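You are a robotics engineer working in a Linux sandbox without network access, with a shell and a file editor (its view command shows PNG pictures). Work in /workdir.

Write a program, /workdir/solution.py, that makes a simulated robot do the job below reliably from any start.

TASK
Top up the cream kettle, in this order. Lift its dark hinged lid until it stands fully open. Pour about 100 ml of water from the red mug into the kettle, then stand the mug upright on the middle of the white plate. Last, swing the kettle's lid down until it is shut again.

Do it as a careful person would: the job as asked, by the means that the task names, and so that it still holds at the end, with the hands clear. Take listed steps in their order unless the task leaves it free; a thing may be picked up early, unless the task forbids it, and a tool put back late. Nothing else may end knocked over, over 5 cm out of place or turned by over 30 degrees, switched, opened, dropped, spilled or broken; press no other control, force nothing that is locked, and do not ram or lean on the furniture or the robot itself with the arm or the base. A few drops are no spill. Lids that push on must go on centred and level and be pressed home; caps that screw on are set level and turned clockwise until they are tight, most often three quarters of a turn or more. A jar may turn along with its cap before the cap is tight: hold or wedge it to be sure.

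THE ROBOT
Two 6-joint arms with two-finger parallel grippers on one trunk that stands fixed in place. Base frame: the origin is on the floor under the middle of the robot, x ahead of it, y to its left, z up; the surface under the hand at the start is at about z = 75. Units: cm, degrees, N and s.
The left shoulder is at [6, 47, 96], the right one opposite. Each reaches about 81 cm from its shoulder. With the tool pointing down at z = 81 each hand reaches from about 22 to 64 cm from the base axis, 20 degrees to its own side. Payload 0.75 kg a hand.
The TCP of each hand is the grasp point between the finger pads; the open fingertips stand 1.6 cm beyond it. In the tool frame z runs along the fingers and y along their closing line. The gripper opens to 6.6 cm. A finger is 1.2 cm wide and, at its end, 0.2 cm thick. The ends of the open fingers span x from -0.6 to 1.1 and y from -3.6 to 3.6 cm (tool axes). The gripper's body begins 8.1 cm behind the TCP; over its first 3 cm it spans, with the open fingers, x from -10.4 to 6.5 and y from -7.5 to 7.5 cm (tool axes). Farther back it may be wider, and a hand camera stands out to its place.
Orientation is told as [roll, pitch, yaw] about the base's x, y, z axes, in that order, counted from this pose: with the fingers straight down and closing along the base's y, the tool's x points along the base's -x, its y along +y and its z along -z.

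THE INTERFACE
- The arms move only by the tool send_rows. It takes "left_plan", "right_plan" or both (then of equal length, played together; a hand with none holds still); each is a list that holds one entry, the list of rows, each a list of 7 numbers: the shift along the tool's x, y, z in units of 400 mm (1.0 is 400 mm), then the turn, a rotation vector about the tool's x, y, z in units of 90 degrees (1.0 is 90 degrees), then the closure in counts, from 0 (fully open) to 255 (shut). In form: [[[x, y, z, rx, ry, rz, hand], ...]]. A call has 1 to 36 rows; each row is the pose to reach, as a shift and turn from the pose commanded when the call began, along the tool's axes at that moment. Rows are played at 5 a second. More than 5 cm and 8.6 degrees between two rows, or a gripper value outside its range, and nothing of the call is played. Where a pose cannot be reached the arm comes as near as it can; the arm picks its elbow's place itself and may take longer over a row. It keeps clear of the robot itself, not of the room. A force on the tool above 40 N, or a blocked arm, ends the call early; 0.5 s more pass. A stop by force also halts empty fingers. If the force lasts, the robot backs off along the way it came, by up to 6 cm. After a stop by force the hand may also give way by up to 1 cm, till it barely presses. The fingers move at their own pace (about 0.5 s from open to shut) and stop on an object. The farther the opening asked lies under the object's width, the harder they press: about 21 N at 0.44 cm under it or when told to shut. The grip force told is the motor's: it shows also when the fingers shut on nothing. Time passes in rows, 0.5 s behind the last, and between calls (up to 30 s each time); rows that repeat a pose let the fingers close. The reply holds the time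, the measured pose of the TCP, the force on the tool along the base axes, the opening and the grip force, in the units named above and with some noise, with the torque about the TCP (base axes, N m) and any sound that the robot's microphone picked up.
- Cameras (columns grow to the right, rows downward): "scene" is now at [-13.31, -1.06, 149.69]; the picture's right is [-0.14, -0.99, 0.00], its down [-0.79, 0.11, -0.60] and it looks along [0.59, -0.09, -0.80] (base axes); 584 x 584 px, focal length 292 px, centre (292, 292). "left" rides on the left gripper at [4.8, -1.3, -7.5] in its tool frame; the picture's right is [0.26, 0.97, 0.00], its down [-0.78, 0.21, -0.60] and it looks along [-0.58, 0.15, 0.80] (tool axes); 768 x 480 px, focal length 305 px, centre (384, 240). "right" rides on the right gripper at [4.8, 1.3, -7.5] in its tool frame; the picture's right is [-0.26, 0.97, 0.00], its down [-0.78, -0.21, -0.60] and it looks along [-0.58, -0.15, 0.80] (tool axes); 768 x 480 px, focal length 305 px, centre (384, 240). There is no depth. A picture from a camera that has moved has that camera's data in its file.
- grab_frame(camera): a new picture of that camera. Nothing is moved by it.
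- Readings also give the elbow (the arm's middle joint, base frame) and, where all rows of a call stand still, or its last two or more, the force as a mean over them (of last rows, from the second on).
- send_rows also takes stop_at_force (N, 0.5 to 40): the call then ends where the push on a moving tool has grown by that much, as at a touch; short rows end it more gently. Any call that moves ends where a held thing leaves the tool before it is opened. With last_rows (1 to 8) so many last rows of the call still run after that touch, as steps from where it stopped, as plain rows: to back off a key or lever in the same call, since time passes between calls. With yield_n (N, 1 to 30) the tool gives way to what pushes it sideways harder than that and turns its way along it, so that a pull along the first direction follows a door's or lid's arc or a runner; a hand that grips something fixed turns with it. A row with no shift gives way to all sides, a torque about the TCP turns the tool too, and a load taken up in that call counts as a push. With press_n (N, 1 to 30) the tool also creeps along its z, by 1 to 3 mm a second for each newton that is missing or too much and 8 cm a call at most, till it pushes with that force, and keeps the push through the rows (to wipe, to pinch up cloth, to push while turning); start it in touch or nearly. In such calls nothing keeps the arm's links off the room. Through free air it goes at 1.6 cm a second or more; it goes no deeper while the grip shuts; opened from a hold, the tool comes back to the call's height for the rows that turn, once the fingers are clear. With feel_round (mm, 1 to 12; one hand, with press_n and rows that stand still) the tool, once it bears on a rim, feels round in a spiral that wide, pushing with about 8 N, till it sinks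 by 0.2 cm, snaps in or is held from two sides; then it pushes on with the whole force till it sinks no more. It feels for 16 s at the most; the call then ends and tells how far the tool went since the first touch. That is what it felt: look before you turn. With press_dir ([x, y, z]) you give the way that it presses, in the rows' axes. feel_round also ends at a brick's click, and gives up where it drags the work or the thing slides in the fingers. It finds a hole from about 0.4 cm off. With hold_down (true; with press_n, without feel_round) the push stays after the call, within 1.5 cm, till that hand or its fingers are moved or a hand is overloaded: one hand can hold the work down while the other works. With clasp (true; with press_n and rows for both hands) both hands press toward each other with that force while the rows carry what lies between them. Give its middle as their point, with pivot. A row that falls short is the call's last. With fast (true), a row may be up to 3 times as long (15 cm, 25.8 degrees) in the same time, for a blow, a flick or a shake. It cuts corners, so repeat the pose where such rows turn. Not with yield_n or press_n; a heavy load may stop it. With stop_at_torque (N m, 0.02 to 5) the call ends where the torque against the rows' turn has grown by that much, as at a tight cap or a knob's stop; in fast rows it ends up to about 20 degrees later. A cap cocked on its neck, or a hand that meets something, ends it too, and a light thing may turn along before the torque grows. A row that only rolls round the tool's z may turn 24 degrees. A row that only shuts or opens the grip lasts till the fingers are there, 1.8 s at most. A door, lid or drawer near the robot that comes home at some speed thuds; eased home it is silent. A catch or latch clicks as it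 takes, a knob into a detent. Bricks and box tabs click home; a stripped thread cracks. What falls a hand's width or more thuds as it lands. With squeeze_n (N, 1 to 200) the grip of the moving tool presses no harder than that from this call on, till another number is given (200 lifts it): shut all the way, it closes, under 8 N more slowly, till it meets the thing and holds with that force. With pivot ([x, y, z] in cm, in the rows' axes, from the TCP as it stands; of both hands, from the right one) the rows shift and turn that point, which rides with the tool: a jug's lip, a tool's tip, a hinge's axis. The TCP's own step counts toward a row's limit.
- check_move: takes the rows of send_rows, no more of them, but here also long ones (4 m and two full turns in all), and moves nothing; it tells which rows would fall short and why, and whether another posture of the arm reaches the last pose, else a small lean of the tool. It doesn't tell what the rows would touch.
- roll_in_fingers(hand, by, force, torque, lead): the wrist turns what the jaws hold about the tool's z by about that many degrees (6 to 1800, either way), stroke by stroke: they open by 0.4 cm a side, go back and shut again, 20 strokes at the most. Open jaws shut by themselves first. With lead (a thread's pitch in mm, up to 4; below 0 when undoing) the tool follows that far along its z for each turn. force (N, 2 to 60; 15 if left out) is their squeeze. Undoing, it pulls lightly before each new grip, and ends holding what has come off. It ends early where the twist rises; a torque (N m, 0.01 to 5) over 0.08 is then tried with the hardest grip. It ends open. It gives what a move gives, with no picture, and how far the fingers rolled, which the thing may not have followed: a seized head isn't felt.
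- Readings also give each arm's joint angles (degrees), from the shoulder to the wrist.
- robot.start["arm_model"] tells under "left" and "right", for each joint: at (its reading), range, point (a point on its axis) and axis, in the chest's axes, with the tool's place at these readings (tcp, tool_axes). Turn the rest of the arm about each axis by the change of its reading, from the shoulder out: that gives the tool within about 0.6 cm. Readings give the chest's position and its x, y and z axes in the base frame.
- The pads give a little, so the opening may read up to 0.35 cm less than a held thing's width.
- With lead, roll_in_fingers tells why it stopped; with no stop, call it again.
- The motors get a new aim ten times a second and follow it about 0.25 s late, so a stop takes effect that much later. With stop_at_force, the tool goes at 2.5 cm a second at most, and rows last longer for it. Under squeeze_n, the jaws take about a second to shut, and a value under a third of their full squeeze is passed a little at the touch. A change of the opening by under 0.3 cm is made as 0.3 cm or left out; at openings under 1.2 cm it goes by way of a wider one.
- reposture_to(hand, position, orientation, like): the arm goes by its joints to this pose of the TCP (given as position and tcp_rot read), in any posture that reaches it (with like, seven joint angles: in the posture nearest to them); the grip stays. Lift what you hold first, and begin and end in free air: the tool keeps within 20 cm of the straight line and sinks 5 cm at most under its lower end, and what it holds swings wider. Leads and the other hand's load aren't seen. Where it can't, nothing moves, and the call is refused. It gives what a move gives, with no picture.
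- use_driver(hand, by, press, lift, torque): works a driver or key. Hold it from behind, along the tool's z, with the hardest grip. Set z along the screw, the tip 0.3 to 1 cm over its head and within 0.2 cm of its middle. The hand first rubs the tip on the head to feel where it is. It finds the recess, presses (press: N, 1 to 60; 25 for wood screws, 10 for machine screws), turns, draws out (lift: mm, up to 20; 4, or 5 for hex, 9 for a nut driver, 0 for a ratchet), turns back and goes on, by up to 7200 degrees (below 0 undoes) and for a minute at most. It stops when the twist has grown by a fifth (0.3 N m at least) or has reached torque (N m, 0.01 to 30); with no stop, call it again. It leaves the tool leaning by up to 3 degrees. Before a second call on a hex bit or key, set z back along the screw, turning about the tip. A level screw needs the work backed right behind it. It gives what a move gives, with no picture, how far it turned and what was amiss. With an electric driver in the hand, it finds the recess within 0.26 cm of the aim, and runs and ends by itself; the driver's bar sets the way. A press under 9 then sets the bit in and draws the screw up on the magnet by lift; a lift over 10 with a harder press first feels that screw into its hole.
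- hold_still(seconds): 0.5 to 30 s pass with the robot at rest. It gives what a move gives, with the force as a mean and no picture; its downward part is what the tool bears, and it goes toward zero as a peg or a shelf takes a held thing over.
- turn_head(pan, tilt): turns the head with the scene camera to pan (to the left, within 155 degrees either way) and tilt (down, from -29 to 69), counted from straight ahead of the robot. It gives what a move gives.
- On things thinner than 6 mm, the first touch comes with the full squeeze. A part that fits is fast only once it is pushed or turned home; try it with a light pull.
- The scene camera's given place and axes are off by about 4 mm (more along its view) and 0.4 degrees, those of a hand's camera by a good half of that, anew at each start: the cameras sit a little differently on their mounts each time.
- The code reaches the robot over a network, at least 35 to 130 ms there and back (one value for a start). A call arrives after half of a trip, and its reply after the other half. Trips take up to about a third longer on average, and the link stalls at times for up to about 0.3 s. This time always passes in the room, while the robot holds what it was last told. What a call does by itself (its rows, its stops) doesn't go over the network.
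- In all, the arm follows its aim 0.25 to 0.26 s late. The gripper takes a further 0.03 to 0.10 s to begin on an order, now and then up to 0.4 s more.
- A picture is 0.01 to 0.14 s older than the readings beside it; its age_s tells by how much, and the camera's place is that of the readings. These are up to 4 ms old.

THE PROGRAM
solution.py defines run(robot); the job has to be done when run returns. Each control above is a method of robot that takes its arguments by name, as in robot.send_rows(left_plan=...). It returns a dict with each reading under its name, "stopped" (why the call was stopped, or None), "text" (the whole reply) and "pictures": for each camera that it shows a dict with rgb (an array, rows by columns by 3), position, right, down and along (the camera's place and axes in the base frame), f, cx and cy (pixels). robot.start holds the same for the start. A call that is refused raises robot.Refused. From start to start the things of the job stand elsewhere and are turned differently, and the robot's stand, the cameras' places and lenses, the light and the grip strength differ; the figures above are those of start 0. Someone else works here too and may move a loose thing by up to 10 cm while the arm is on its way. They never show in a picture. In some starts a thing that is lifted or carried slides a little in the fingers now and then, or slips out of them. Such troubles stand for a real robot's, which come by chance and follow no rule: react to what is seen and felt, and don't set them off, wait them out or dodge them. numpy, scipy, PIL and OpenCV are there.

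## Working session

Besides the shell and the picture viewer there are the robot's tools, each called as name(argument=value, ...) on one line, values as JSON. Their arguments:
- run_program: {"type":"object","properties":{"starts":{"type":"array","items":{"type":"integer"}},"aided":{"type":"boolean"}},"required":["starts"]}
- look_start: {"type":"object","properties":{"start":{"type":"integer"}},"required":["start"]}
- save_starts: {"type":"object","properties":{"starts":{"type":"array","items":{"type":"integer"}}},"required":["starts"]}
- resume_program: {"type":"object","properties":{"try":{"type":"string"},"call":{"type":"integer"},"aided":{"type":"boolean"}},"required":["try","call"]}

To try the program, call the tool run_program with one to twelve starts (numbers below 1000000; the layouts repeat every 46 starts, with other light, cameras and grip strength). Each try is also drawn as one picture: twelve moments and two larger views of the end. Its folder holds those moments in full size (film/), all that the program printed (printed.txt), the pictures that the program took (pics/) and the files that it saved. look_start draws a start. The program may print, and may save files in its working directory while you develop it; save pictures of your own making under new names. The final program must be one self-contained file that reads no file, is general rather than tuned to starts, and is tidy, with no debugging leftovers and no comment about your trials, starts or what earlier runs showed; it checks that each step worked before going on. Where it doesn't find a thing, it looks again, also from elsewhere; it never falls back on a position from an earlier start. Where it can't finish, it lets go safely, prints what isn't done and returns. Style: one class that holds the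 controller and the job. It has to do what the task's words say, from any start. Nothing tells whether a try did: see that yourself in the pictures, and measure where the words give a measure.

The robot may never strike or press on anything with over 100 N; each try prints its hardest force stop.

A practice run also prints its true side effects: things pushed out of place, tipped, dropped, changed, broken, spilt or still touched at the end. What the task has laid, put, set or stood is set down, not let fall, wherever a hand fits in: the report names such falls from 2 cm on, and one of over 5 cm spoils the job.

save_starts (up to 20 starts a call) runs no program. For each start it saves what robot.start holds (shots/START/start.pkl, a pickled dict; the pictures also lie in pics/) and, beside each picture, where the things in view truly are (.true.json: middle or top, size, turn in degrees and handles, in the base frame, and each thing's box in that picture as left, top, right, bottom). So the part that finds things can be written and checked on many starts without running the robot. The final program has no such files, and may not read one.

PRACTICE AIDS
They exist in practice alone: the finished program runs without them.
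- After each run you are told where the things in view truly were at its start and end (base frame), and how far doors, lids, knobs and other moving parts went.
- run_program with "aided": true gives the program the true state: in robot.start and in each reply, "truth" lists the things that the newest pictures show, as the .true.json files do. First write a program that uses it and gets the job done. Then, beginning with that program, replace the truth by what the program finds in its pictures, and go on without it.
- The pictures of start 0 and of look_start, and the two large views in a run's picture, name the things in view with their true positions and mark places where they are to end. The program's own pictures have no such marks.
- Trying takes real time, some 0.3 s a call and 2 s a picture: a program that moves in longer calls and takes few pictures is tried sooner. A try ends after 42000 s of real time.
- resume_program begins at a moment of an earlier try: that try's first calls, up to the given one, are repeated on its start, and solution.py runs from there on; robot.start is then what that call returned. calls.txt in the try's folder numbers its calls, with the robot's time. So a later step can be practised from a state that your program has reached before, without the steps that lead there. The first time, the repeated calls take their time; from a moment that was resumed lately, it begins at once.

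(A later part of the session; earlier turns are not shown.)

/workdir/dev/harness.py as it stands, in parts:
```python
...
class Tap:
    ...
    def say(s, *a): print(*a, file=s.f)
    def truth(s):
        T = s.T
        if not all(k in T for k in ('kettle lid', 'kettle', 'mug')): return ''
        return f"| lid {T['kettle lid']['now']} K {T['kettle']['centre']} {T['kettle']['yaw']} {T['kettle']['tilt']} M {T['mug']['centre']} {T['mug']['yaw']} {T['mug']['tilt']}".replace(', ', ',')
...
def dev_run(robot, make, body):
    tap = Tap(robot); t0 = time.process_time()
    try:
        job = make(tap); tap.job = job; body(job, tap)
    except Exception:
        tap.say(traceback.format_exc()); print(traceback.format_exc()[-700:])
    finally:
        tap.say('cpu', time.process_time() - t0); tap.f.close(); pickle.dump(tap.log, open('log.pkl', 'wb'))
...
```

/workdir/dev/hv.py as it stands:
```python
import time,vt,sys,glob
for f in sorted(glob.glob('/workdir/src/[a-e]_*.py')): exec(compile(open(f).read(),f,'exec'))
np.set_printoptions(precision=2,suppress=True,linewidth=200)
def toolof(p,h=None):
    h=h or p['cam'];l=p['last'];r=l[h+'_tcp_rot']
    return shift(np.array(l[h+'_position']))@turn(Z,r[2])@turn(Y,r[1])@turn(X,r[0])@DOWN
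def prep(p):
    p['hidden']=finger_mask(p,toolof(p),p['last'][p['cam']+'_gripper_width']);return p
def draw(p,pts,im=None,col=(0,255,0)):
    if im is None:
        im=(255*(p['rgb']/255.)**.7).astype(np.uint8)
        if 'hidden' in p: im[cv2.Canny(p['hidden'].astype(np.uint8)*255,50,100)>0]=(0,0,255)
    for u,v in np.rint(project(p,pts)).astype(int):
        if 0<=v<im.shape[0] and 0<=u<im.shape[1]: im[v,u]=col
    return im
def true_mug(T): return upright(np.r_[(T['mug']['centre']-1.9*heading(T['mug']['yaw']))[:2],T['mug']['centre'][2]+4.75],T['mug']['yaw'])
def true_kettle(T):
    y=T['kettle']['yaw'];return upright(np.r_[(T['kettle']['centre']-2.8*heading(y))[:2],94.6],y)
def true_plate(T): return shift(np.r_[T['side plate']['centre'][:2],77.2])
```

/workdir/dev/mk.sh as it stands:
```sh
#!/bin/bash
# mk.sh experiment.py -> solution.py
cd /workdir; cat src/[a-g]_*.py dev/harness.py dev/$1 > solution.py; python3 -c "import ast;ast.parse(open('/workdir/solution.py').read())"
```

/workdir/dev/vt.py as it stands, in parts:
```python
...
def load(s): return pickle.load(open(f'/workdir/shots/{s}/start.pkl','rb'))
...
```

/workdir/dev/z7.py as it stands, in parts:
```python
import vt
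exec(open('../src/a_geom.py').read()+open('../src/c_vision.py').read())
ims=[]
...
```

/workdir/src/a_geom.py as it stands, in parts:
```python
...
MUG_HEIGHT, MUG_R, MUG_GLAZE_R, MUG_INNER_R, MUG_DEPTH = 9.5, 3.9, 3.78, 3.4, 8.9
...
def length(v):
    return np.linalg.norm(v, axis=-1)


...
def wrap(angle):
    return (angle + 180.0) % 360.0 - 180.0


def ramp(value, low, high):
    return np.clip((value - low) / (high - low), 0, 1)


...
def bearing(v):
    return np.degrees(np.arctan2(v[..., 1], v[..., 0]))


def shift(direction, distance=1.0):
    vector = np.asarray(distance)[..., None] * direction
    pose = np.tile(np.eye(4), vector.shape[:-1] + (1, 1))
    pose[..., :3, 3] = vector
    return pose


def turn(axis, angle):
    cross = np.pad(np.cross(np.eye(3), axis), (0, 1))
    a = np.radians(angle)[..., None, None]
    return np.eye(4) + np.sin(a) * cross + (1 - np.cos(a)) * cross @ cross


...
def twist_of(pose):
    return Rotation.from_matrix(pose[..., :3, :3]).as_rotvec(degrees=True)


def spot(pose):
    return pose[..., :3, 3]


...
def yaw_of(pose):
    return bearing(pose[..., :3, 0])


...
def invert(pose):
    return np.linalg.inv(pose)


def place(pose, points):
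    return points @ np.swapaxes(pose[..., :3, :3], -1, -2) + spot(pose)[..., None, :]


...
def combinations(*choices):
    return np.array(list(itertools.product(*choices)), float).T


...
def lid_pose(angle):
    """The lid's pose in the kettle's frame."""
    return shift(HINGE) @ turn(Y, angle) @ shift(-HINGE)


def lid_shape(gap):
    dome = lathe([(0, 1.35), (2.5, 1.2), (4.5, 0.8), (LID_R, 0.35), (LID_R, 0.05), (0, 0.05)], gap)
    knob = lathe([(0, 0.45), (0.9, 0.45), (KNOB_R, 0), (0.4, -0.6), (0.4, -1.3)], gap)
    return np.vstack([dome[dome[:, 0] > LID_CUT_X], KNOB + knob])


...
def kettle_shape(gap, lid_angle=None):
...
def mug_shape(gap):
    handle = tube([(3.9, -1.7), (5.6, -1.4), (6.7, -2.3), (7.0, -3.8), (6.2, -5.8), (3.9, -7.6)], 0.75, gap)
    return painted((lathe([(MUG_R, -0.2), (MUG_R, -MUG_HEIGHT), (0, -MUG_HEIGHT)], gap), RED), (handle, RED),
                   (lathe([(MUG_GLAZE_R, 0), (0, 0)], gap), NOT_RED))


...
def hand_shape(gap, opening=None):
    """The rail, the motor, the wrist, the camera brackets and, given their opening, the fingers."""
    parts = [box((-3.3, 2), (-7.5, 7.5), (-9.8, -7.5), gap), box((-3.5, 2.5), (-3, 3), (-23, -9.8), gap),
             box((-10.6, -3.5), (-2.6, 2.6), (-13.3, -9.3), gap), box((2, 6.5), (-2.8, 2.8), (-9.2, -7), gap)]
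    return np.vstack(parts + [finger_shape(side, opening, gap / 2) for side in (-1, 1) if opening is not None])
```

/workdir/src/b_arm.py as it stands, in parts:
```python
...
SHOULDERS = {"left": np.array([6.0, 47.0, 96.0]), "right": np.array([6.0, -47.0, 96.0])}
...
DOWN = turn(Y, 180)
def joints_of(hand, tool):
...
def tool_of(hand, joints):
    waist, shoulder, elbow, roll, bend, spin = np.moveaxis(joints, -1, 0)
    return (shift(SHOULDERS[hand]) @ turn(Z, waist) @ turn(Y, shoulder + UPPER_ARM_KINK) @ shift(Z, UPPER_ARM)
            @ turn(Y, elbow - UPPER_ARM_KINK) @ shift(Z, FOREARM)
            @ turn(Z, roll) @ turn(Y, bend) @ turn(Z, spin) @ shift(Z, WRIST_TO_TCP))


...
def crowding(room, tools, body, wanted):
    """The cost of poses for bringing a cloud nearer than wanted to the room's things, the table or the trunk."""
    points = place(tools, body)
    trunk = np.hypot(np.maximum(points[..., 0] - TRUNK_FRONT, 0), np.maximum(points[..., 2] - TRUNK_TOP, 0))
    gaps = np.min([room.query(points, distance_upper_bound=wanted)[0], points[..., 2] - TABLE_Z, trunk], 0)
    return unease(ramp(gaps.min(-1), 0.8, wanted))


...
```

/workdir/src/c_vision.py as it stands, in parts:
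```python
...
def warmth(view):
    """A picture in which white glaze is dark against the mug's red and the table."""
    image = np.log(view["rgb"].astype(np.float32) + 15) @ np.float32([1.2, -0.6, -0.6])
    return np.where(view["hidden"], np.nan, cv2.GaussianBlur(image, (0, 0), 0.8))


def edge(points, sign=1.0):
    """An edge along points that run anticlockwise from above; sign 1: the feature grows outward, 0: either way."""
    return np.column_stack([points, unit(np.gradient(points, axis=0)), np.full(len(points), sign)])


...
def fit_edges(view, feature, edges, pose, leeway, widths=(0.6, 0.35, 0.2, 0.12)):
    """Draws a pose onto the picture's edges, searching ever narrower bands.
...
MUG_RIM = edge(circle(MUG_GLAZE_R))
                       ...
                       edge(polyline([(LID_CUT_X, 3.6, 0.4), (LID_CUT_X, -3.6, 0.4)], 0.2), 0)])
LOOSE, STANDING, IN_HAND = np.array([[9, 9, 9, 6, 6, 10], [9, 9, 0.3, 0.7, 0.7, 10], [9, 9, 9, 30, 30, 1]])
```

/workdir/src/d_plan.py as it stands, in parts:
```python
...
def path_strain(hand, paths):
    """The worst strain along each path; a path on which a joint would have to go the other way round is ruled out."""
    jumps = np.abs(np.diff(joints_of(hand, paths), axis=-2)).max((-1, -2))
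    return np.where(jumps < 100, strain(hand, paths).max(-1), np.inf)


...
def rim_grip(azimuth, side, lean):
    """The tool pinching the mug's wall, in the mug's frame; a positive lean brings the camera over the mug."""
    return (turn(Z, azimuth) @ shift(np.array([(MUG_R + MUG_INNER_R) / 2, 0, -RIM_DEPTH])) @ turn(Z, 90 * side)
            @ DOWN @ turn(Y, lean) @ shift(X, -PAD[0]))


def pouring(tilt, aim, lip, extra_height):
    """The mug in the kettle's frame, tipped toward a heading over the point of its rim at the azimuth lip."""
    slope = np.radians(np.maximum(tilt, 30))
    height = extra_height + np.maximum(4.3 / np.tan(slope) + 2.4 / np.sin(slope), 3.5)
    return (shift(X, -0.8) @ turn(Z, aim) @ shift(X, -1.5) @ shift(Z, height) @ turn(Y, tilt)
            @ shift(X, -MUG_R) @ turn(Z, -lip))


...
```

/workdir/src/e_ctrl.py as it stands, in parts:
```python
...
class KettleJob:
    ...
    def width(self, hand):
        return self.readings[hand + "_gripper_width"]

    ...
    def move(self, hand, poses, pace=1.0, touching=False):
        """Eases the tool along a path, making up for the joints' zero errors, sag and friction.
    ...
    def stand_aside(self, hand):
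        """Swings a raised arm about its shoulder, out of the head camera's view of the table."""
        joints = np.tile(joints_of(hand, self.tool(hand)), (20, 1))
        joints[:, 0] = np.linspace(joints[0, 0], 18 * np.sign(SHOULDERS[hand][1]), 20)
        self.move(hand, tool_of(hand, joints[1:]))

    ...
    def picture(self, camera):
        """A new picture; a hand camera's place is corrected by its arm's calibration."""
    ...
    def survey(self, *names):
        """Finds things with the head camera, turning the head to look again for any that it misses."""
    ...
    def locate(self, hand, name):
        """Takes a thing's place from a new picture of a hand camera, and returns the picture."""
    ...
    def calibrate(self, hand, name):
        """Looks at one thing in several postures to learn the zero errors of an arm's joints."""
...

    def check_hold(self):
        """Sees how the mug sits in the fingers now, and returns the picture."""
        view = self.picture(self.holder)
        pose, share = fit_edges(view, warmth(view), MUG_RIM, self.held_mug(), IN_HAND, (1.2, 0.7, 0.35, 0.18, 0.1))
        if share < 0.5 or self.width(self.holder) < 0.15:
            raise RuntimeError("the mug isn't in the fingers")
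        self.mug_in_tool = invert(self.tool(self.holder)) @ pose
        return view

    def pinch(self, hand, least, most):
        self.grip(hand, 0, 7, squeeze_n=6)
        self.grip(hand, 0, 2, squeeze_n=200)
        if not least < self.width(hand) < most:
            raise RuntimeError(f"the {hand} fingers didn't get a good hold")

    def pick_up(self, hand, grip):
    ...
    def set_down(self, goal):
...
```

```bash
cd /workdir/dev; cat > t4.py <<'E'
from hv import *
import pickle
body=hand_shape(2,.5);m0=mug_shape(1.2)[0];m=m0[m0[:,0]<4]
room=cKDTree(kettle_shape(.7,82)[0]+[50,0,94.6]);lid=cKDTree(place(lid_pose(82),lid_shape(.7))+[50,0,94.6]);K0=shift(np.array([50,0,94.6]))
tilt=np.array([48,60,74,86.])
def crw(paths,mugs,m): return np.concatenate([crowding(room,K0@paths[i:i+100],body,4).max(-1)+crowding(lid,K0@mugs[i:i+100],m,2.5).max(-1) for i in range(0,len(paths),100)])
C=combinations(range(0,360,10),range(-120,121,15),(-1,1),(-40,-28,-14,0,12),(0,4,8,12))
aim,off,side,lean,ex=C[...,None]
mugs=pouring(tilt,aim,180+off,np.maximum(0,ex-np.array([3.5,1.8,.3,0])));paths=mugs@rim_grip(0*off,side,lean);cr=crw(paths,mugs,m)
pickle.dump((C,paths,cr),open('/tmp/t4.pkl','wb'))
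for s in range(36):
    T=vt.truth(s);k=true_kettle(T);o=f"{s:2d} {length((spot(k)-SHOULDERS['left'])[:2]):.0f} {length((spot(k)-SHOULDERS['right'])[:2]):.0f} {wrap(yaw_of(k)-bearing(spot(k)-SHOULDERS['left'])):4.0f}"
    c=path_strain('left',k@paths)+cr+(C[1]/90)**2+(C[3]/45)**2+C[4]/6
    for mk in ((C[3]>=0)&(C[2]==-1),abs(C[3])<=14,abs(C[3])<=28):
        i=np.argmin(np.where(mk,c,np.inf));o+=' | '+(f'{c[i]:4.1f} '+' '.join('%4d'%v for v in C[:,i]) if c[i]<30 and mk[i] else ' '*29)
    c=path_strain('right',k@paths)+cr+(C[1]/90)**2+(C[3]/45)**2+C[4]/6
    i=np.argmin(np.where(mk,c,np.inf));o+=' # '+(f'{c[i]:4.1f} '+' '.join('%4d'%v for v in C[:,i]) if c[i]<30 and mk[i] else ' '*24)
    print(o)
E
time python3 t4.py
```

```text
 0 49 71   99 |  1.4   80    0   -1   12    8 |  1.4   80    0   -1   12    8 |  1.4   80    0   -1   12    8 #                         
 1 53 70   12 |  1.6   90  -30   -1   12    8 |  1.5   80  -15    1  -14    8 |  0.9   70   15    1  -28    0 #  4.6  290  -90   -1  -28   12
 2 57 76  148 |  1.6   60  -30   -1    0    8 |  1.6   60  -30   -1    0    8 |  1.6   60  -30   -1    0    8 #                         
 3 59 74 -176 |  2.4  300   45   -1   12   12 |  2.0  280   30    1  -14    8 |  2.0  280   30    1  -14    8 #                         
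 4 59 89  107 |  1.6   80   30   -1   12    8 |  1.6   80   30   -1   12    8 |  1.6   80   30   -1   12    8 #                         
 5 60 66  145 |  2.7   40   60   -1   12   12 |  1.7   80  -30   -1  -14    8 |  1.7   80  -30   -1  -14    8 #  0.9   70   15    1  -28    0
 6 51 90  120 |  1.4   80  -15   -1    0    8 |  1.4   80  -15   -1    0    8 |  1.4   80  -15   -1    0    8 #                         
 7 55 81  140 |  1.4   80  -15   -1    0    8 |  1.4   80  -15   -1    0    8 |  1.4   80  -15   -1    0    8 #                         
 8 56 68 -106 |  1.8  270  -60   -1    0    8 |  1.4  270    0    1    0    8 |  1.4  270    0    1    0    8 #  6.8  350   60    1  -28   12
 9 52 79  141 |  1.4   80  -15   -1    0    8 |  1.4   80  -15   -1    0    8 |  1.4   80  -15   -1    0    8 #                         
10 63 86 -146 |  5.2  270   45   -1   12    8 |  2.7  280   30    1  -14    8 |  2.5  270   30    1  -28   12 #                         
11 50 84   22 |  1.5   80   30   -1    0    8 |  1.5   80  -15    1  -14    8 |  0.9   70   15    1  -28    0 #                         
12 47 69  142 |  1.4   80  -15   -1    0    8 |  1.4   80  -15   -1    0    8 |  1.4   80  -15   -1    0    8 #  2.8   90   60    1  -28    8
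13 52 71  137 |  1.4   80  -15   -1    0    8 |  1.4   80  -15   -1    0    8 |  1.4   80  -15   -1    0    8 # 15.6  100   75    1  -28    8
14 52 87  108 |  1.4   90    0   -1    0    8 |  1.4   90    0   -1    0    8 |  1.4   90    0   -1    0    8 #                         
15 49 66  131 |  1.4   80  -15   -1    0    8 |  1.4   80  -15   -1    0    8 |  1.4   80  -15   -1    0    8 #  1.4   80   15    1  -28    0
16 56 85  -75 |  1.5  270   30   -1    0    8 |  1.5  270   30   -1    0    8 |  1.2  300   15   -1  -28    4 #                         
17 53 74  117 |  1.4   80  -15   -1    0    8 |  1.4   80  -15   -1    0    8 |  1.4   80  -15   -1    0    8 #                         
18 61 75  152 |  2.9   40   75   -1   12   12 |  1.8   80  -30   -1  -14    8 |  1.8   80  -30   -1  -14    8 #                         
19 52 74 -116 |  1.6  270  -45   -1    0    8 |  1.4  280   15    1    0    8 |  1.4  280   15    1    0    8 #                         
20 58 71  107 |  1.5   90  -15   -1    0    8 |  1.5   90  -15   -1    0    8 |  1.5   90  -15   -1    0    8 #                         
21 66 73  135 |                               |  9.5   50   90    1  -14    8 |  3.1   80  -45   -1  -28   12 #                         
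22 55 69  112 |  1.4   90    0   -1    0    8 |  1.4   90    0   -1    0    8 |  1.4   90    0   -1    0    8 #  8.0  120   60    1  -28   12
23 50 78  124 |  1.4   80  -15   -1    0    8 |  1.4   80  -15   -1    0    8 |  1.4   80  -15   -1    0    8 #                         
24 55 84  -96 |  1.7  280  -30   -1   12    8 |  1.4  270    0    1   12    8 |  1.4  270    0    1   12    8 #                         
25 52 90  -37 |  1.5  270   30   -1    0    8 |  1.5  280   15   -1  -14    8 |  0.9  290  -15   -1  -28    0 #                         
26 57 92  -73 |  1.5  270   30   -1    0    8 |  1.5  270   30   -1    0    8 |  1.2  300   15   -1  -28    4 #                         
27 48 79   30 |  1.5   80   30   -1    0    8 |  1.5   80  -15    1  -14    8 |  0.9   70   15    1  -28    0 #                         
28 50 95    1 |  1.5  270  -30   -1    0    8 |  1.5   80  -15    1  -14    8 |  0.9   70   15    1  -28    0 #                         
29 55 80 -127 |  1.6  280  -45   -1    0    8 |  1.4  280   15    1    0    8 |  1.4  280   15    1    0    8 #                         
30 54 90  125 |  1.4   80  -15   -1    0    8 |  1.4   80  -15   -1    0    8 |  1.4   80  -15   -1    0    8 #                         
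31 53 73   62 |  1.5   50  -30   -1   12    8 |  1.5   80  -15    1  -14    8 |  0.9   70   15    1  -28    0 #                         
32 42 92 -160 |  1.4   60  -15   -1   12    8 |  1.4  280   15    1    0    8 |  1.4  280   15    1    0    8 #                         
33 53 74  -39 |  1.5  270   30   -1    0    8 |  1.5  280   15   -1  -14    8 |  0.9  290  -15   -1  -28    0 #                         
34 54 85 -159 |  1.7  280  -30   -1   12    8 |  1.4  280   15    1    0    8 |  1.4  280   15    1    0    8 #                         
35 56 72   20 |  1.6   90   30   -1   12    8 |  1.5   90    0    1  -14    8 |  0.9   70   15    1  -28    0 #                         
real	0m59.898s
user	0m57.786s
sys	0m1.473s
```

```bash
cd /workdir/dev; cat > t4.py <<'E'
from hv import *
import pickle
def pouring(tilt, aim, lip, extra_height):
    slope = np.radians(np.maximum(tilt, 30))
    height = extra_height + np.maximum(4.0 / np.tan(slope) + 2.4 / np.sin(slope), 3.5)
    return (shift(X, -2.0+1.5*ramp(extra_height,4,8)) @ turn(Z, aim) @ shift(X, -1.5) @ shift(Z, height) @ turn(Y, tilt)
            @ shift(X, -MUG_R) @ turn(Z, -lip))
body=hand_shape(2,.5);m0=mug_shape(1.2)[0];m=m0[m0[:,0]<4]
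room=cKDTree(kettle_shape(.7,82)[0]+[50,0,94.6]);lid=cKDTree(place(lid_pose(82),lid_shape(.7))+[50,0,94.6]);K0=shift(np.array([50,0,94.6]))
tilt=np.array([48,60,72,84.])
def crw(paths,mugs,m): return np.concatenate([crowding(room,K0@paths[i:i+100],body,3).max(-1)+crowding(lid,K0@mugs[i:i+100],m,2.5).max(-1) for i in range(0,len(paths),100)])
C=combinations(range(0,360,10),range(-120,121,15),(-1,1),(-28,-14,0,12),(0,3,6,9,12))
aim,off,side,lean,ex=C[...,None]
mugs=pouring(tilt,aim,180+off,np.maximum(0,ex-np.array([3.5,1.8,.3,0])));paths=mugs@rim_grip(0*off,side,lean);cr=crw(paths,mugs,m)
pickle.dump((C,paths,cr),open('/tmp/t4.pkl','wb'))
for s in range(36):
    T=vt.truth(s);k=true_kettle(T);o=f"{s:2d} {length((spot(k)-SHOULDERS['left'])[:2]):.0f} {length((spot(k)-SHOULDERS['right'])[:2]):.0f} {wrap(yaw_of(k)-bearing(spot(k)-SHOULDERS['left'])):4.0f}"
    c=path_strain('left',k@paths)+cr+(C[1]/90)**2+(C[3]/45)**2+C[4]/6
    for mk in ((C[3]>=0)&(C[2]==-1),abs(C[3])<=14,abs(C[3])<=28):
        i=np.argmin(np.where(mk,c,np.inf));o+=' | '+(f'{c[i]:.1f} '+' '.join('%d'%v for v in C[:,i]) if c[i]<30 and mk[i] else '-')
    c=path_strain('right',k@paths)+cr+(C[1]/90)**2+(C[3]/45)**2+C[4]/6
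    i=np.argmin(np.where(mk,c,np.inf));o+=' # '+(f'{c[i]:.1f} '+' '.join('%d'%v for v in C[:,i]) if c[i]<30 and mk[i] else '')
    print(o)
E
time python3 t4.py
```

```text
 0 49 71   99 | 0.4 90 15 -1 12 0 | 0.4 90 15 -1 12 0 | 0.4 90 15 -1 12 0 # 
 1 53 70   12 | 0.4 90 15 -1 12 0 | 0.1 90 0 1 -14 0 | 0.1 90 0 1 -14 0 # 4.3 290 -90 -1 -28 12
 2 57 76  148 | 1.8 50 -45 -1 0 9 | 1.2 90 -15 -1 -14 6 | 1.2 90 -15 -1 -14 6 # 
 3 59 74 -176 | 2.2 290 45 -1 12 9 | 1.8 320 15 1 -14 9 | 1.8 320 15 1 -14 9 # 
 4 59 89  107 | 0.5 90 45 -1 0 0 | 0.5 90 45 -1 0 0 | 0.5 90 45 -1 0 0 # 
 5 60 66  145 | 2.5 340 45 -1 12 12 | 1.3 90 -15 -1 -14 6 | 1.3 90 -15 -1 -14 6 # 0.3 90 30 1 -14 0
 6 51 90  120 | 0.4 90 15 -1 12 0 | 0.4 90 15 -1 12 0 | 0.4 90 15 -1 12 0 # 
 7 55 81  140 | 0.5 80 15 -1 0 3 | 0.5 80 15 -1 0 3 | 0.5 80 15 -1 0 3 # 
 8 56 68 -106 | 1.2 270 -60 -1 0 3 | 0.4 270 -15 1 12 0 | 0.4 270 -15 1 12 0 # 4.2 350 60 1 -28 12
 9 52 79  141 | 0.5 90 45 -1 0 0 | 0.5 90 45 -1 0 0 | 0.5 90 45 -1 0 0 # 
10 63 86 -146 | 3.3 280 60 -1 12 12 | 2.3 300 45 1 -14 9 | 2.1 260 30 1 -28 9 # 
11 50 84   22 | 0.5 90 30 -1 12 0 | 0.1 90 0 1 -14 0 | 0.1 90 0 1 -14 0 # 
12 47 69  142 | 0.4 90 15 -1 12 0 | 0.4 90 15 -1 12 0 | 0.4 90 15 -1 12 0 # 1.0 90 30 1 -28 3
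13 52 71  137 | 0.5 90 15 -1 12 0 | 0.5 90 15 -1 12 0 | 0.5 90 15 -1 12 0 # 1.4 90 45 1 -28 3
14 52 87  108 | 0.4 90 15 -1 12 0 | 0.4 90 15 -1 12 0 | 0.4 90 15 -1 12 0 # 
15 49 66  131 | 0.4 90 15 -1 12 0 | 0.4 90 15 -1 12 0 | 0.4 90 15 -1 12 0 # 0.4 80 15 1 -28 0
16 56 85  -75 | 0.8 270 0 -1 0 3 | 0.6 290 0 -1 -14 3 | 0.6 290 0 -1 -14 3 # 
17 53 74  117 | 0.4 90 15 -1 12 0 | 0.4 90 15 -1 12 0 | 0.4 90 15 -1 12 0 # 
18 61 75  152 | 2.7 330 60 -1 12 12 | 1.9 70 -30 -1 -14 9 | 1.9 70 -30 -1 -14 9 # 
19 52 74 -116 | 1.2 270 -60 -1 0 3 | 0.4 270 -15 1 12 0 | 0.4 270 -15 1 12 0 # 
20 58 71  107 | 0.5 90 15 -1 12 0 | 0.5 90 15 -1 12 0 | 0.5 90 15 -1 12 0 # 3.1 100 45 1 -28 3
21 66 73  135 | - | 10.0 30 90 1 -14 12 | 2.8 10 60 1 -28 12 # 2.8 90 60 1 -28 3
22 55 69  112 | 0.4 90 15 -1 12 0 | 0.4 90 15 -1 12 0 | 0.4 90 15 -1 12 0 # 2.0 90 45 1 -28 3
23 50 78  124 | 0.4 90 15 -1 12 0 | 0.4 90 15 -1 12 0 | 0.4 90 15 -1 12 0 # 
24 55 84  -96 | 1.5 270 -90 -1 12 0 | 0.4 270 -15 1 12 0 | 0.4 270 -15 1 12 0 # 
25 52 90  -37 | 0.5 270 0 -1 0 3 | 0.1 270 0 -1 -14 0 | 0.1 270 0 -1 -14 0 # 
26 57 92  -73 | 0.6 270 0 -1 0 3 | 0.6 270 0 -1 0 3 | 0.6 270 0 -1 0 3 # 
27 48 79   30 | 0.5 90 30 -1 12 0 | 0.1 90 0 1 -14 0 | 0.1 90 0 1 -14 0 # 
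28 50 95    1 | 0.4 90 15 -1 12 0 | 0.1 90 0 1 -14 0 | 0.1 90 0 1 -14 0 # 
29 55 80 -127 | 1.2 270 -60 -1 0 3 | 0.5 270 -45 1 0 0 | 0.5 270 -45 1 0 0 # 
30 54 90  125 | 0.4 90 15 -1 12 0 | 0.4 90 15 -1 12 0 | 0.4 90 15 -1 12 0 # 
31 53 73   62 | 0.9 80 45 -1 12 3 | 0.2 80 15 1 -14 0 | 0.2 80 15 1 -14 0 # 4.4 260 -60 -1 -28 3
32 42 92 -160 | 0.8 60 15 -1 12 3 | 0.4 270 30 -1 -14 0 | 0.4 270 30 -1 -14 0 # 
33 53 74  -39 | 0.5 270 0 -1 0 3 | 0.1 270 0 -1 -14 0 | 0.1 270 0 -1 -14 0 # 
34 54 85 -159 | 1.5 0 0 -1 0 9 | 0.7 280 -15 1 0 3 | 0.7 280 -15 1 0 3 # 
35 56 72   20 | 0.5 90 30 -1 12 0 | 0.1 90 0 1 -14 0 | 0.1 90 0 1 -14 0 # 3.9 280 -75 -1 -28 6
real	0m48.738s
user	0m46.533s
sys	0m1.455s
```

```bash
cd /workdir; python3 - <<'E'
import re
p='src/e_ctrl.py';s=open(p).read()
a=s.index("    def check_hold");b=s.index("    def pinch")
s=s[:a]+'''    def check_hold(self):
        """Sees how the mug sits in the fingers now."""
        view, tool = self.picture(self.holder), self.tool(self.holder)
        rim = edge(place(self.mug_in_tool, MUG_RIM[:, :3]))
        moved, share = max((fit_edges(view, warmth(view), rim, tool, IN_HAND, (1.2, 0.7, 0.35, 0.18, 0.1)[first:])
                            for first in (2, 0)), key=lambda fit: fit[1])
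        if share < 0.5 or self.width(self.holder) < 0.15:
            raise RuntimeError("the mug isn't in the fingers")
        self.mug_in_tool = invert(tool) @ moved @ self.mug_in_tool

'''+s[b:]
open(p,'w').write(s)
p='src/c_vision.py';s=open(p).read()
s=s.replace("[9, 9, 9, 30, 30, 1]","[1, 0.15, 1, 8, 30, 10]")
open(p,'w').write(s)
E
cat > dev/e9.py <<'E'
def body(j, tap):
    global RIM_DEPTH
    h = 'right'
    j.stand_aside('left'); j.stand_aside('right'); j.survey('kettle', 'mug', 'plate')
    j.calibrate(h, 'mug')
    rng = np.random.default_rng(int(abs(tap.start['right_position'][1]) * 100))
    def ax(): return '%5.1f %5.1f w%.2f d%.1f' % (*np.degrees(np.arcsin(j.mug_in_tool[:2, 2])), j.width(h), -invert(j.mug_in_tool)[2, 3])
    for lean, depth in itertools.product((0, 12, -14, -28), (.9, 1.7)):
        RIM_DEPTH = depth
        m = j.things['mug']; C = combinations(range(50, 311, 7), (-1, 1)); G = rim_grip(C[0], C[1], lean)
        def tilted(az, off, t): return shift(Z, 4) @ turn(Z, az + 180 + off) @ shift(Z, -4) @ turn(Y, t) @ shift(Z, 4) @ turn(Z, -az - 180 - off)
        P = np.stack([m @ G, m @ shift(Z, 6) @ G] + [m @ tilted(C[0], off, t) @ G for off, t in ((70, 45), (0, 0), (-70, 45))], 1)
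        c = path_strain(h, P) + crowding(j.room('kettle', 'plate'), P, hand_shape(2), 4).max(1) + rng.uniform(0, .5, len(G)); i = c.argmin()
        if c[i] > 20: continue
        j.pick_up(h, G[i]); m = j.things['mug']; o = f'== lean {lean:3d} depth {depth} az {C[0,i]:.0f} side {C[1,i]:2.0f} | ' + ax()
        for off in (70, -70):
            j.move(h, m @ tilted(C[0, i], off, np.array([0, 22, 45.])) @ G[i], .5); j.check_hold(); o += f' | {tap.T["mug"]["tilt"]} ' + ax()
        j.move(h, [m @ shift(Z, 4) @ G[i]], .5); j.check_hold(); tap.say(o + ' | ' + ax()); j.set_down(m); j.locate(h, 'mug')
def run(robot): dev_run(robot, Dev, body)
E
dev/mk.sh e9.py
```

```text
(no output)
```

run_program(starts=[13,20,7], aided=true)

```text
start 13: the program ran to its end; ended at 475 s after 203 calls; force stops 0; side effects: something was spilt; picture: runs/012_start13/film.png
truly, at the start (base frame, cm): kettle lid middle [45.2, 12.6, 94.9], turned to -0.0 degrees (shut 0.0, open 82.0); mug middle [28.9, -8.2, 79.7], turned -72.0 degrees; kettle middle [45.0, 15.4, 84.8], turned 96.0 degrees; side plate middle [29.6, -42.8, 76.1], turned -160.0 degrees
truly, at the end (base frame, cm): kettle lid middle [45.2, 12.6, 94.9], turned to -0.0 degrees (shut 0.0, open 82.0); mug middle [29.5, -7.6, 79.7], turned -79.0 degrees; kettle middle [45.0, 15.4, 84.8], turned 96.0 degrees; side plate middle [29.6, -42.8, 76.1], turned -160.0 degrees; lid middle [52.0, 37.0, 85.3], turned -80.0 degrees; checked tea towel middle [62.9, -20.7, 75.2], its own corners [[57.0, -39.5, 75.1], [56.9, -39.4, 75.3], [82.4, -23.5, 75.3], [82.5, -23.6, 75.1]], 51% lying open; dial middle [50.0, 74.5, 79.8], turned to 0.0 degrees (shut 0.0, open 355.0); mug middle [68.9, 11.3, 79.8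], turned -20.0 degrees; kitchen timer middle [50.0, 74.5, 76.7], turned -75.0 degrees; teaspoon middle [30.0, 65.0, 75.7], turned -90.0 degrees; choc spread jar middle [52.0, 37.0, 80.5], turned -80.0 degrees; steel mixing bowl middle [72.6, -13.5, 80.2], turned -90.0 degrees; kitchen scale middle [64.0, 56.0, 75.9], turned -86.0 degrees
truly, parts that move: kettle lid turns from 0 (shut) to 82 (open) degrees: -0 at the start, -0 to -0 on the way, -0 at the end; dial turns from 0 (shut) to 355 (open) degrees: 0 at the start, 0 to 0 on the way, 0 at the end

start 20: the program ran to its end; ended at 284 s after 121 calls; force stops 0; side effects: spilled 7 ml or g; something was spilt; picture: runs/012_start20/film.png
truly, at the start (base frame, cm): kettle lid middle [49.3, 8.6, 94.9], turned to -0.0 degrees (shut 0.0, open 82.0); mug middle [34.1, -10.2, 79.7], turned -78.0 degrees; kettle middle [50.5, 11.2, 84.8], turned 65.0 degrees; side plate middle [33.6, -44.2, 76.1], turned -124.0 degrees
truly, at the end (base frame, cm): kettle lid middle [49.3, 8.6, 94.9], turned to -0.0 degrees (shut 0.0, open 82.0); mug middle [32.3, -11.0, 79.7], turned -77.0 degrees; kettle middle [50.5, 11.2, 84.8], turned 65.0 degrees; side plate middle [33.6, -44.2, 76.1], turned -124.0 degrees; dial middle [55.0, 69.5, 79.8], turned to 0.0 degrees (shut 0.0, open 355.0); kitchen timer middle [55.0, 69.5, 76.7], turned -75.0 degrees; teaspoon middle [35.0, 60.0, 75.7], turned -90.0 degrees; lid middle [57.0, 32.0, 85.3], turned -80.0 degrees; checked tea towel middle [67.9, -25.7, 75.2], its own corners [[62.0, -44.5, 75.1], [61.9, -44.4, 75.3], [87.4, -28.5, 75.3], [87.5, -28.6, 75.1]], 51% lying open
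truly, parts that move: kettle lid turns from 0 (shut) to 82 (open) degrees: -0 at the start, -0 to -0 on the way, -0 at the end; dial turns from 0 (shut) to 355 (open) degrees: 0 at the start, 0 to 0 on the way, 0 at the end; kettle switch turns from 0 (shut) to 14 (open) degrees: -0 at the start, -0 to -0 on the way, -0 at the end
ody(job, tap)
                                    ~~~~^^^^^^^^^^
  File "solution.py", line 937, in body
    j.move(h, m @ tilted(C[0, i], off, np.array([0, 22, 45.])) @ G[i], .5); j.check_hold(); o += f' | {tap.T["mug"]["tilt"]} ' + ax()
    ~~~~~~^^^^^^^^^^^^^^^^^^^^^^^^^^^^^^^^^^^^^^^^^^^^^^^^^^^^^^^^^^^^^^^^
  File "solution.py", line 696, in move
    self.send(hand, commands)
    ~~~~~~~~~^^^^^^^^^^^^^^^^
  File "solution.py", line 669, in send
    raise RuntimeError(f"the {hand} arm was stopped: {self.readings['stopped'] or 'out of reach'}")
RuntimeError: the right arm was stopped: stopped in row 10 (right hand): the held thing left the tool; the commanded pose is now the measured one

start 7: the program ran to its end; ended at 121 s after 40 calls; force stops 1, the hardest at 40 N; side effects: mug tipped; mug is still touched; picture: runs/012_start7/film.png
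truly, at the start (base frame, cm): kettle lid middle [53.2, 18.7, 94.9], turned to -0.0 degrees (shut 0.0, open 82.0); mug middle [29.6, 3.1, 79.7], turned 143.0 degrees; kettle middle [52.4, 21.4, 84.8], turned 109.0 degrees; side plate middle [30.2, -28.1, 76.1], turned 83.0 degrees
truly, at the end (base frame, cm): kettle lid middle [53.2, 18.7, 94.9], turned to -0.0 degrees (shut 0.0, open 82.0); mug middle [29.0, 2.2, 81.9], turned 158.0 degrees; kettle middle [52.4, 21.4, 84.8], turned 109.0 degrees; side plate middle [30.2, -28.1, 76.1], turned 83.0 degrees; lid middle [57.0, 42.0, 85.3], turned -80.0 degrees; teaspoon middle [35.0, 70.0, 75.7], turned -90.0 degrees; choc spread jar middle [57.0, 42.0, 80.5], turned -80.0 degrees; kettle switch middle [60.7, 26.8, 77.2], turned to -0.0 degrees (shut 0.0, open 14.0); dial middle [55.0, 79.5, 79.8], turned to 0.0 degrees (shut 0.0, open 355.0); checked tea towel middle [67.9, -15.7, 75.2], its own corners [[62.0, -34.5, 75.1], [61.9, -34.4, 75.3], [87.4, -18.5, 75.3], [87.5, -18.6, 75.1]], 51% lying open
truly, parts that move: kettle lid turns from 0 (shut) to 82 (open) degrees: -0 at the start, -0 to -0 on the way, -0 at the end; dial turns from 0 (shut) to 355 (open) degrees: 0 at the start, 0 to 0 on the way, 0 at the end; kettle switch turns from 0 (shut) to 14 (open) degrees: -0 at the start, -0 to -0 on the way, -0 at the end
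^^^^^^^^
  File "solution.py", line 937, in body
    j.move(h, m @ tilted(C[0, i], off, np.array([0, 22, 45.])) @ G[i], .5); j.check_hold(); o += f' | {tap.T["mug"]["tilt"]} ' + ax()
    ~~~~~~^^^^^^^^^^^^^^^^^^^^^^^^^^^^^^^^^^^^^^^^^^^^^^^^^^^^^^^^^^^^^^^^
  File "solution.py", line 696, in move
    self.send(hand, commands)
    ~~~~~~~~~^^^^^^^^^^^^^^^^
  File "solution.py", line 669, in send
    raise RuntimeError(f"the {hand} arm was stopped: {self.readings['stopped'] or 'out of reach'}")
RuntimeError: the right arm was stopped: stopped in row 5 (right hand): the force on the tool passed its limit at 40 N (the readings are from after the stop); the commanded pose is now the measured one
```

```bash
cd /workdir; grep -h "==" runs/012_start{13,20,7}/dev.txt; for r in 20 7; do grep -v PIC runs/012_start$r/dev.txt | grep -B9 Traceback | sed -E 's/\| lid.*M \[/M [/' | cut -c1-170; done
```

```text
== lean   0 depth 0.9 az 176 side -1 |   1.1  -7.0 w0.65 d1.4 | 37   9.1  -5.3 w0.69 d1.3 | 46   0.6  -2.3 w0.49 d1.2 |   0.1  -2.4 w0.49 d1.3
== lean   0 depth 1.7 az 85 side  1 |   0.6   2.0 w0.46 d1.9 | 47   0.3   1.2 w0.46 d1.8 | 45   0.8   1.5 w0.46 d1.8 |   0.5   1.6 w0.46 d1.9
== lean  12 depth 0.9 az 295 side  1 |  10.0  -1.7 w0.40 d0.9 | 44   9.5  -2.1 w0.40 d0.9 | 46   9.8  -1.4 w0.40 d0.9 |   9.5  -1.0 w0.40 d1.0
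== lean  12 depth 1.7 az 309 side  1 |   8.3   2.5 w0.65 d1.5 | 35  -0.3  -0.7 w0.46 d1.4 | 55  -0.2  -0.5 w0.46 d1.4 |  -0.6  -0.7 w0.46 d1.3
== lean -14 depth 0.9 az 99 side  1 | -11.9   3.5 w0.51 d1.2 | 48 -12.2   2.6 w0.51 d1.0 | 44 -11.6   2.5 w0.49 d1.1 | -11.8   2.3 w0.49 d1.0
== lean -14 depth 1.7 az 253 side -1 | -13.6   2.2 w0.45 d1.9 | 42 -14.2   3.6 w0.43 d1.8 | 45 -16.9   4.6 w0.43 d1.5 | -13.1   2.4 w0.43 d1.9
== lean -28 depth 0.9 az 99 side  1 | -24.3   8.1 w0.70 d1.0 | 46 -30.1   6.0 w0.72 d0.8 | 29  -9.6   0.7 w0.43 d0.6 | -10.5   1.0 w0.43 d0.6
== lean -28 depth 1.7 az 92 side  1 | -21.8   6.5 w0.76 d1.9 | 53 -21.5   7.5 w0.75 d2.0 | 29 -10.2   0.1 w0.40 d1.7 | -10.7  -0.4 w0.40 d1.6
== lean   0 depth 0.9 az 309 side  1 |  -0.6   0.6 w0.44 d1.0 | 44  -0.6   1.1 w0.44 d1.0 | 46  -0.6   1.1 w0.44 d1.1 |  -0.8   1.3 w0.44 d1.1
== lean   0 depth 1.7 az 99 side -1 |   2.7  -1.1 w0.44 d1.9 | 47  -0.4  -1.8 w0.36 d-0.4 | 45  -1.4  -1.8 w0.36 d-0.5 |  -1.7  -1.8 w0.36 d-0.6
== lean  12 depth 0.9 az 106 side -1 |   8.9  -1.2 w0.52 d0.8 | 48   9.5  -1.0 w0.52 d0.8 | 42   8.0   0.7 w0.52 d0.8 |   8.2   0.2 w0.52 d0.8
== lean  12 depth 1.7 az 92 side -1 |  11.5  -0.0 w0.52 d1.7 | 45  12.6  -0.2 w0.52 d1.8 | 45  12.0   0.5 w0.52 d1.8 |  11.9  -0.0 w0.52 d1.8
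     sight mug [-0.29  0.46  0.06] [-0.2 -0.2 -2.2] share 1.00
     yaw err -2
115 pick_up>settle>move r t 272.2 [ 30.4 -10.   87.2] e [ 0.3 -0.6 -0.4] F [2 5 7] w 3.2 M [34.1,-10.5,79.7] -83.0 0 
116 pick_up>settle>move r t 274.0 [30.1 -9.9 83.4] e [-0.1 -0.5 -0.3] F [3 3 6] w 3.2 M [34.1,-10.5,79.7] -83.0 0 
117 pick_up>pinch>grip r t 277.7 [30.  -9.9 83.2] e [-0.1 -0.5 -0.5] F [5 5 7] w 0.56 M [34.0,-10.1,79.7] -76.0 0 
118 pick_up>pinch>grip r t 279.2 [30.  -9.9 83.2] e [-0.1 -0.5 -0.5] F [4 5 7] w 0.52 M [34.0,-10.1,79.7] -76.0 0 
119 body>pick_up>move r t 281.0 [ 29.7 -10.2  84.5] e [-0.2 -0.9 -1.1] F [ -1  -1 -14] w 0.52 M [33.5,-10.5,81.0] -76.0 2 
     hold tcp-in-mug [ 1.15 -3.59 -0.8 ] axis-in-tool [-15.   -0.6] tilt 2.2 share 1.00 2 err [-0.33  0.42 -0.11]
121 body>move r t 283.9 [30.7 -9.2 88.1] e [ 0.7 -2.4  0.6] F [6 9 2] w 0.0 M [32.3,-11.0,79.7] -77.0 0 {'stopped': 'stopped in row 10 (right hand): the held thing left t
Traceback (most recent call last):
32 pick_up>settle>move r t 105.2 [29.7 -1.5 82.5] e [ 0.1 -0.4 -0.3] F [ -9 -21   0] w 3.21 M [29.6,3.1,79.7] 143.0 0 
33 pick_up>settle>move r t 106.2 [29.9 -1.1 82.8] e [ 0.3 -0.1  0.1] F [-11 -20   0] w 3.21 M [29.6,3.1,79.7] 143.0 0 
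34 pick_up>pinch>grip r t 109.9 [29.9 -1.1 83. ] e [ 0.3 -0.   0.2] F [-4 -7  2] w 0.54 M [29.6,3.2,79.8] 143.0 0 
35 pick_up>pinch>grip r t 110.9 [29.9 -1.1 83. ] e [ 0.3 -0.   0.2] F [-5 -8  3] w 0.54 M [29.6,3.2,79.8] 143.0 0 
36 body>pick_up>move r t 112.8 [29.8 -1.4 83.6] e [-0.1 -0.4 -1.3] F [ -1  -1 -15] w 0.6 M [29.5,2.6,80.0] 141.0 6 
     hold tcp-in-mug [-0.92  3.52 -1.68] axis-in-tool [0.2 5.9] tilt 7.7 share 0.84 6 err [-0.14  0.17  0.07]
38 body>move r t 119.1 [28.1  0.9 88.5] e [-0.1  0.5  1.4] F [ -6 -36  -4] w 0.66 M [29.4,2.3,82.9] 157.0 41 
     hold tcp-in-mug [-1.19  3.42 -1.45] axis-in-tool [-5.1  1.7] tilt 40.5 share 0.92 41 err [ 0.04  0.51 -0.17]
40 body>move r t 120.8 [27.9  0.8 87.4] e [-3.7  2.1  0.6] F [ -6 -31  -4] w 0.66 M [29.0,2.2,81.8] 158.0 39 {'stopped': 'stopped in row 5 (right hand): the force on the 
Traceback (most recent call last):
```

```bash
cd /workdir/dev; cat > f1.py <<'E'
from hv import *
import pickle,os
def jac(h,q):
    T=tool_of(h,q);J=np.zeros((6,6))
    for i in range(6):
        d=np.zeros(6);d[i]=.01;T2=tool_of(h,q+d)
        J[:3,i]=(spot(T2)-spot(T))/100/np.radians(.01);J[3:,i]=twist_of(T2@invert(T))/.01
    return J
def Q(r,h):
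    a=r[h+'_tcp_rot'];return joints_of(h,shift(np.array(r[h+'_position']))@turn(Z,a[2])@turn(Y,a[1])@turn(X,a[0])@DOWN)
if __name__=='__main__':
  for run in sorted(os.listdir('../runs')):
    try:L=pickle.load(open(f'../runs/{run}/log.pkl','rb'))
    except: continue
    for h in SHOULDERS:
        R=[r for t,r in L if h+'_plan' in r.get('args',{})]
        if len(R)<15: continue
        tau=np.array([jac(h,Q(r,h)).T@np.r_[r[h+'_force'],r[h+'_moment']] for r in R])
        F=length(np.array([r[h+'_force'] for r in R]));i=F.argmax()
        print(run,h[0],len(R),'p10',np.percentile(tau,10,0),'p90',np.percentile(tau,90,0),'Fmax %.0f'%F[i],Q(R[i],h).round(),tau[i])
E
python3 f1.py
cat > f2.py <<'E'
from hv import *
import pickle,os
from f1 import Q
o=[]
for run in sorted(os.listdir('../runs')):
    if run<'011':continue
    L=pickle.load(open(f'../runs/{run}/log.pkl','rb'))
    for t,r in L:
        if t.endswith('pick_up>move'):
            m=[x for x in r['truth'] if x['name']=='mug' and x['size'][1]==7.8]
            if not m: continue
            T=tool_of('right',Q(r,'right')+r['job']['offsets']['right']);mt=r['job']['mug_in_tool']
            out=T[:3,1]*-np.sign(mt[1,3])
            o.append((round((bearing(out)-m[0]['yaw'])%360,1),r['right_gripper_width'],round(np.degrees(np.arcsin(mt[0,2]))),int(np.sign(mt[1,3])),m[0]['tilt']))
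for x in sorted(o):print(*x,end=' | ')
E
python3 f2.py
```

```text
009_start10 r 78 p10 [-1.84 -2.26 -2.73 -0.58 -1.37 -0.05] p90 [0.51 3.91 3.64 1.09 2.09 0.08] Fmax 19 [  67.   23.  101.  -26.   41. -116.] [ 0.35  0.56 -4.72 -0.4  -2.68  0.07]
009_start20 r 53 p10 [-1.3  -2.49 -3.43 -0.86 -2.68 -0.07] p90 [1.21 3.84 3.53 0.91 2.03 0.06] Fmax 23 [ 40.  18. 119.  34.  28. 102.] [-0.97 -8.43 -4.18  0.34  0.11 -0.06]
010_start12 l 27 p10 [-2.16 -0.98 -5.59 -0.47 -3.82 -0.04] p90 [1.71 2.31 6.01 0.77 3.83 0.06] Fmax 26 [-56.  25.  58.  21.  92. 163.] [ 2.1   2.48  6.56 -0.27  4.62 -0.04]
010_start20 l 27 p10 [-3.38 -1.61 -5.62 -0.59 -4.25 -0.1 ] p90 [2.78 2.23 5.78 0.76 4.61 0.06] Fmax 31 [-29.  32.  50. -32.  83. -90.] [ 2.95 -1.08 -6.03 -0.28 -5.73 -0.03]
010_start27 l 31 p10 [-2.45 -0.81 -5.54 -0.93 -3.71 -0.05] p90 [2.54 2.72 5.69 1.01 3.89 0.06] Fmax 30 [-23.  37.  45. -25. 112. -46.] [-2.42  1.77  5.64  0.39  4.69 -0.08]
010_start32 l 31 p10 [-1.83 -0.83 -4.61 -0.68 -2.87 -0.08] p90 [1.22 3.09 5.34 0.68 3.71 0.05] Fmax 28 [-20.  30.  50.  17. 114. 113.] [ 1.22  1.97  5.68 -0.3   4.02 -0.06]
011_start13 r 61 p10 [-1.19 -2.54 -4.28 -1.2  -2.83 -0.08] p90 [2.04 4.63 5.9  0.68 3.34 0.08] Fmax 27 [ 50.  29.  58.  31.  81. -54.] [ 2.04  2.45  6.58 -0.76  4.97  0.02]
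011_start20 r 68 p10 [-1.18 -3.49 -3.38 -0.73 -2.12 -0.1 ] p90 [1.2  4.31 6.36 0.46 3.39 0.09] Fmax 27 [ 52.  41.  66.  13.  91. -52.] [ 0.65  4.48  7.97 -0.59  4.17 -0.08]
012_start13 r 146 p10 [-0.95 -2.8  -4.08 -0.69 -2.73 -0.08] p90 [1.21 4.14 6.72 0.46 3.43 0.08] Fmax 28 [ 63.  51.  48.   5. 111. -30.] [ 0.24  4.25  6.76  0.15  3.84 -0.17]
012_start20 r 86 p10 [-0.66 -3.44 -4.64 -0.31 -2.46 -0.1 ] p90 [0.45 4.47 6.84 0.35 3.72 0.06] Fmax 36 [ 68.  59.  42. -41. 107. 144.] [-4.84  4.13  6.84  1.22  5.46  0.08]
012_start7 r 28 p10 [-1.68 -2.07 -5.12 -0.54 -3.37 -0.09] p90 [0.84 4.2  6.77 0.55 5.02 0.06] Fmax 36 [ 79.  61.  36. -41. 107. 102.] [-4.81  4.56  6.76  1.15  5.89 -0.09]
84.4 0.46 0 1 2 | 89.2 0.52 12 -1 1 | 94.5 0.44 0 -1 1 | 98.3 0.51 -14 1 2 | 99.8 0.76 -28 1 8 | 102.4 0.72 30 -1 9 | 102.5 0.7 -28 1 7 | 102.9 0.6 0 1 6 | 105.8 0.52 12 -1 2 | 109.1 0.49 -30 1 0 | 122.1 0.85 31 -1 9 | 180.5 0.65 0 -1 4 | 247.1 0.76 45 1 14 | 248.1 0.45 -14 -1 2 | 250.5 0.52 -30 -1 4 | 279.5 0.52 -14 -1 2 | 283.5 0.72 45 1 14 | 296.7 0.4 12 1 1 | 307.0 0.65 12 1 6 | 318.9 0.44 0 1 3 | 
```

```bash
cd /workdir/dev; cat > f3.py <<'E'
from f1 import *
D=[]
for run in sorted(os.listdir('../runs')):
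    try:L=pickle.load(open(f'../runs/{run}/log.pkl','rb'))
    except: continue
    for h in SHOULDERS:
        R=np.array([np.r_[Q(r,h),length(np.array(r[h+'_force']))] for t,r in L if h+'_force' in r])
        if np.ptp(R[:,2])<10: continue
        print(run,h[0],' '.join('%3d'%R[(R[:,2]>=a)&(R[:,2]<a+5),6].max(initial=0) for a in range(30,100,5)))
print('elbow        ',' '.join('%3d'%a for a in range(30,100,5)))
E
python3 f3.py
```

```text
003_start0 l   0   0  23   0   0  28   0   0   0   0   0   0   0   0
003_start0 r   0   3   0   0   0   0   0   0   0  17   0   0   8   0
005_start0 l   0   0   0   0   0  12  23  24   0   0   0   0   0   0
005_start0 r   0   3   0   0   0   0   0   0   0   0  19   0   0   0
006_start0 l   0   0   0   0   0   0   0   0   0   0  15   0   0   0
007_start0 l   0   0   0   0   0   0   0   0   0   0  17   0   0   0
007_start0 r   0  10   0   0   0   0  26  24   0   0  21  19  18  15
008_start0 l   0   0   0   0   0   0   0   0   0   0   0   0  15   0
008_start0 r   0  10   0   0   0  31  26   0   0  15  18  20  24   0
008_start1 l   0   0   0   0   1   0   0   0   0   0   0   0  12   0
008_start1 r   0   0   0   9   0  27   0   0  22   0   9  31  20   0
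008_start2 r  12   0   0   0  30   0  25  27   6   0   0   0  23   0
009_start10 r   0   0   0   0   0   0   0   0   0   0   0   0   9  10
009_start20 r   0   0   0   0   0   0   1   0   0   0   0   0   0   0
010_start12 l   0   0   0   0  23  26  23  22  22   5  21  20  19  17
010_start20 l   0   0  29  19  30  26  25  21  23  19  20   0   6  17
010_start27 l   0   0   0  30  14  26  23  22  23  21  19  18  19  15
010_start32 l   0   0   0   0  27  20  24   0  23  22   9  12   8  17
011_start13 r   0  16   0   0   0  26   0  27   8  14  22  25  18  13
011_start20 r   0   0   0   0   0   0  21  27  10  23  22  18  19  10
012_start13 r   0  22   0  28   0   0   0  26  18  22  24  20  20  22
012_start20 r   0   0  35   0   0  29  25  24  27  23  22  20  22  18
012_start7 r   0  36  32   0   0   0  27  23  22   0   0  19  18   0
elbow          30  35  40  45  50  55  60  65  70  75  80  85  90  95
```

```bash
cd /workdir/dev; python3 - <<'E'
import pickle
for run in ('012_start13','012_start20','012_start7'):
    L=pickle.load(open(f'../runs/{run}/log.pkl','rb'))
    for t,r in L:
        if t.endswith(('pinch>grip','pick_up>move')): print(r['right_gripper_width'],r['right_grip_force'],end=' | ' if t.endswith('grip') else '\n')
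print(L[35][1]['text'])
E
```

```text
0.61 6.8 | 0.61 6.9 | 0.65 8.4
0.54 7.8 | 0.49 33.2 | 0.46 33.1
0.45 7.9 | 0.4 32.8 | 0.4 32.5
0.63 6.4 | 0.63 6.0 | 0.65 6.8
0.55 7.7 | 0.55 7.5 | 0.51 32.6
0.51 8.0 | 0.48 32.6 | 0.45 33.4
0.63 5.0 | 0.63 5.5 | 0.7 7.0
0.76 8.4 | 0.76 8.2 | 0.76 8.1
0.48 6.6 | 0.44 30.1 | 0.44 29.6
0.48 6.8 | 0.44 30.4 | 0.44 29.7
0.64 3.7 | 0.64 3.8 | 0.52 29.9
0.56 6.5 | 0.52 30.3 | 0.52 30.0
0.56 6.8 | 0.52 30.0 | 0.52 30.3
0.54 4.7 | 0.54 4.7 | 0.6 7.2
time_s: 110.9
left_position: [39.09, 58.1, 115.0]
left_tcp_rot: [0.2, 1.5, 67.3]
left_force: [-3.2, -1.4, 1.0]
left_mean force: [-2.72, -1.95, 1.03]
left_moment: [0.01, 0.28, 0.07]
left_gripper_width: 6.6
left_grip_force: 0.0
left_joint angles: [-19.1, 1.5, 0.0, 70.8, 1.0, 108.9, 48.4]
left_elbow: [12.4, 49.21, 125.8]
right_position: [29.93, -1.09, 82.95]
right_tcp_rot: [0.0, -2.9, -25.7]
right_force: [-4.9, -7.8, 2.6]
right_mean force: [-3.91, -7.61, 2.09]
right_moment: [-0.22, 0.17, -0.03]
right_gripper_width: 0.54
right_grip_force: 4.7
right_joint angles: [63.6, 41.1, 0.0, 72.2, -3.1, 66.8, 90.4]
right_elbow: [16.8, -25.3, 114.7]
right joints allow a turn about the tool's z of: [80.0, -260.0]
chest position: [-0.0, -0.0, 96.02]
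chest axes: [[1.0, 0.0, 0.0], [0.0, 1.0, 0.0], [0.0, 0.0, 1.0]]
head pan, tilt: [-4.9, 54.9]
```

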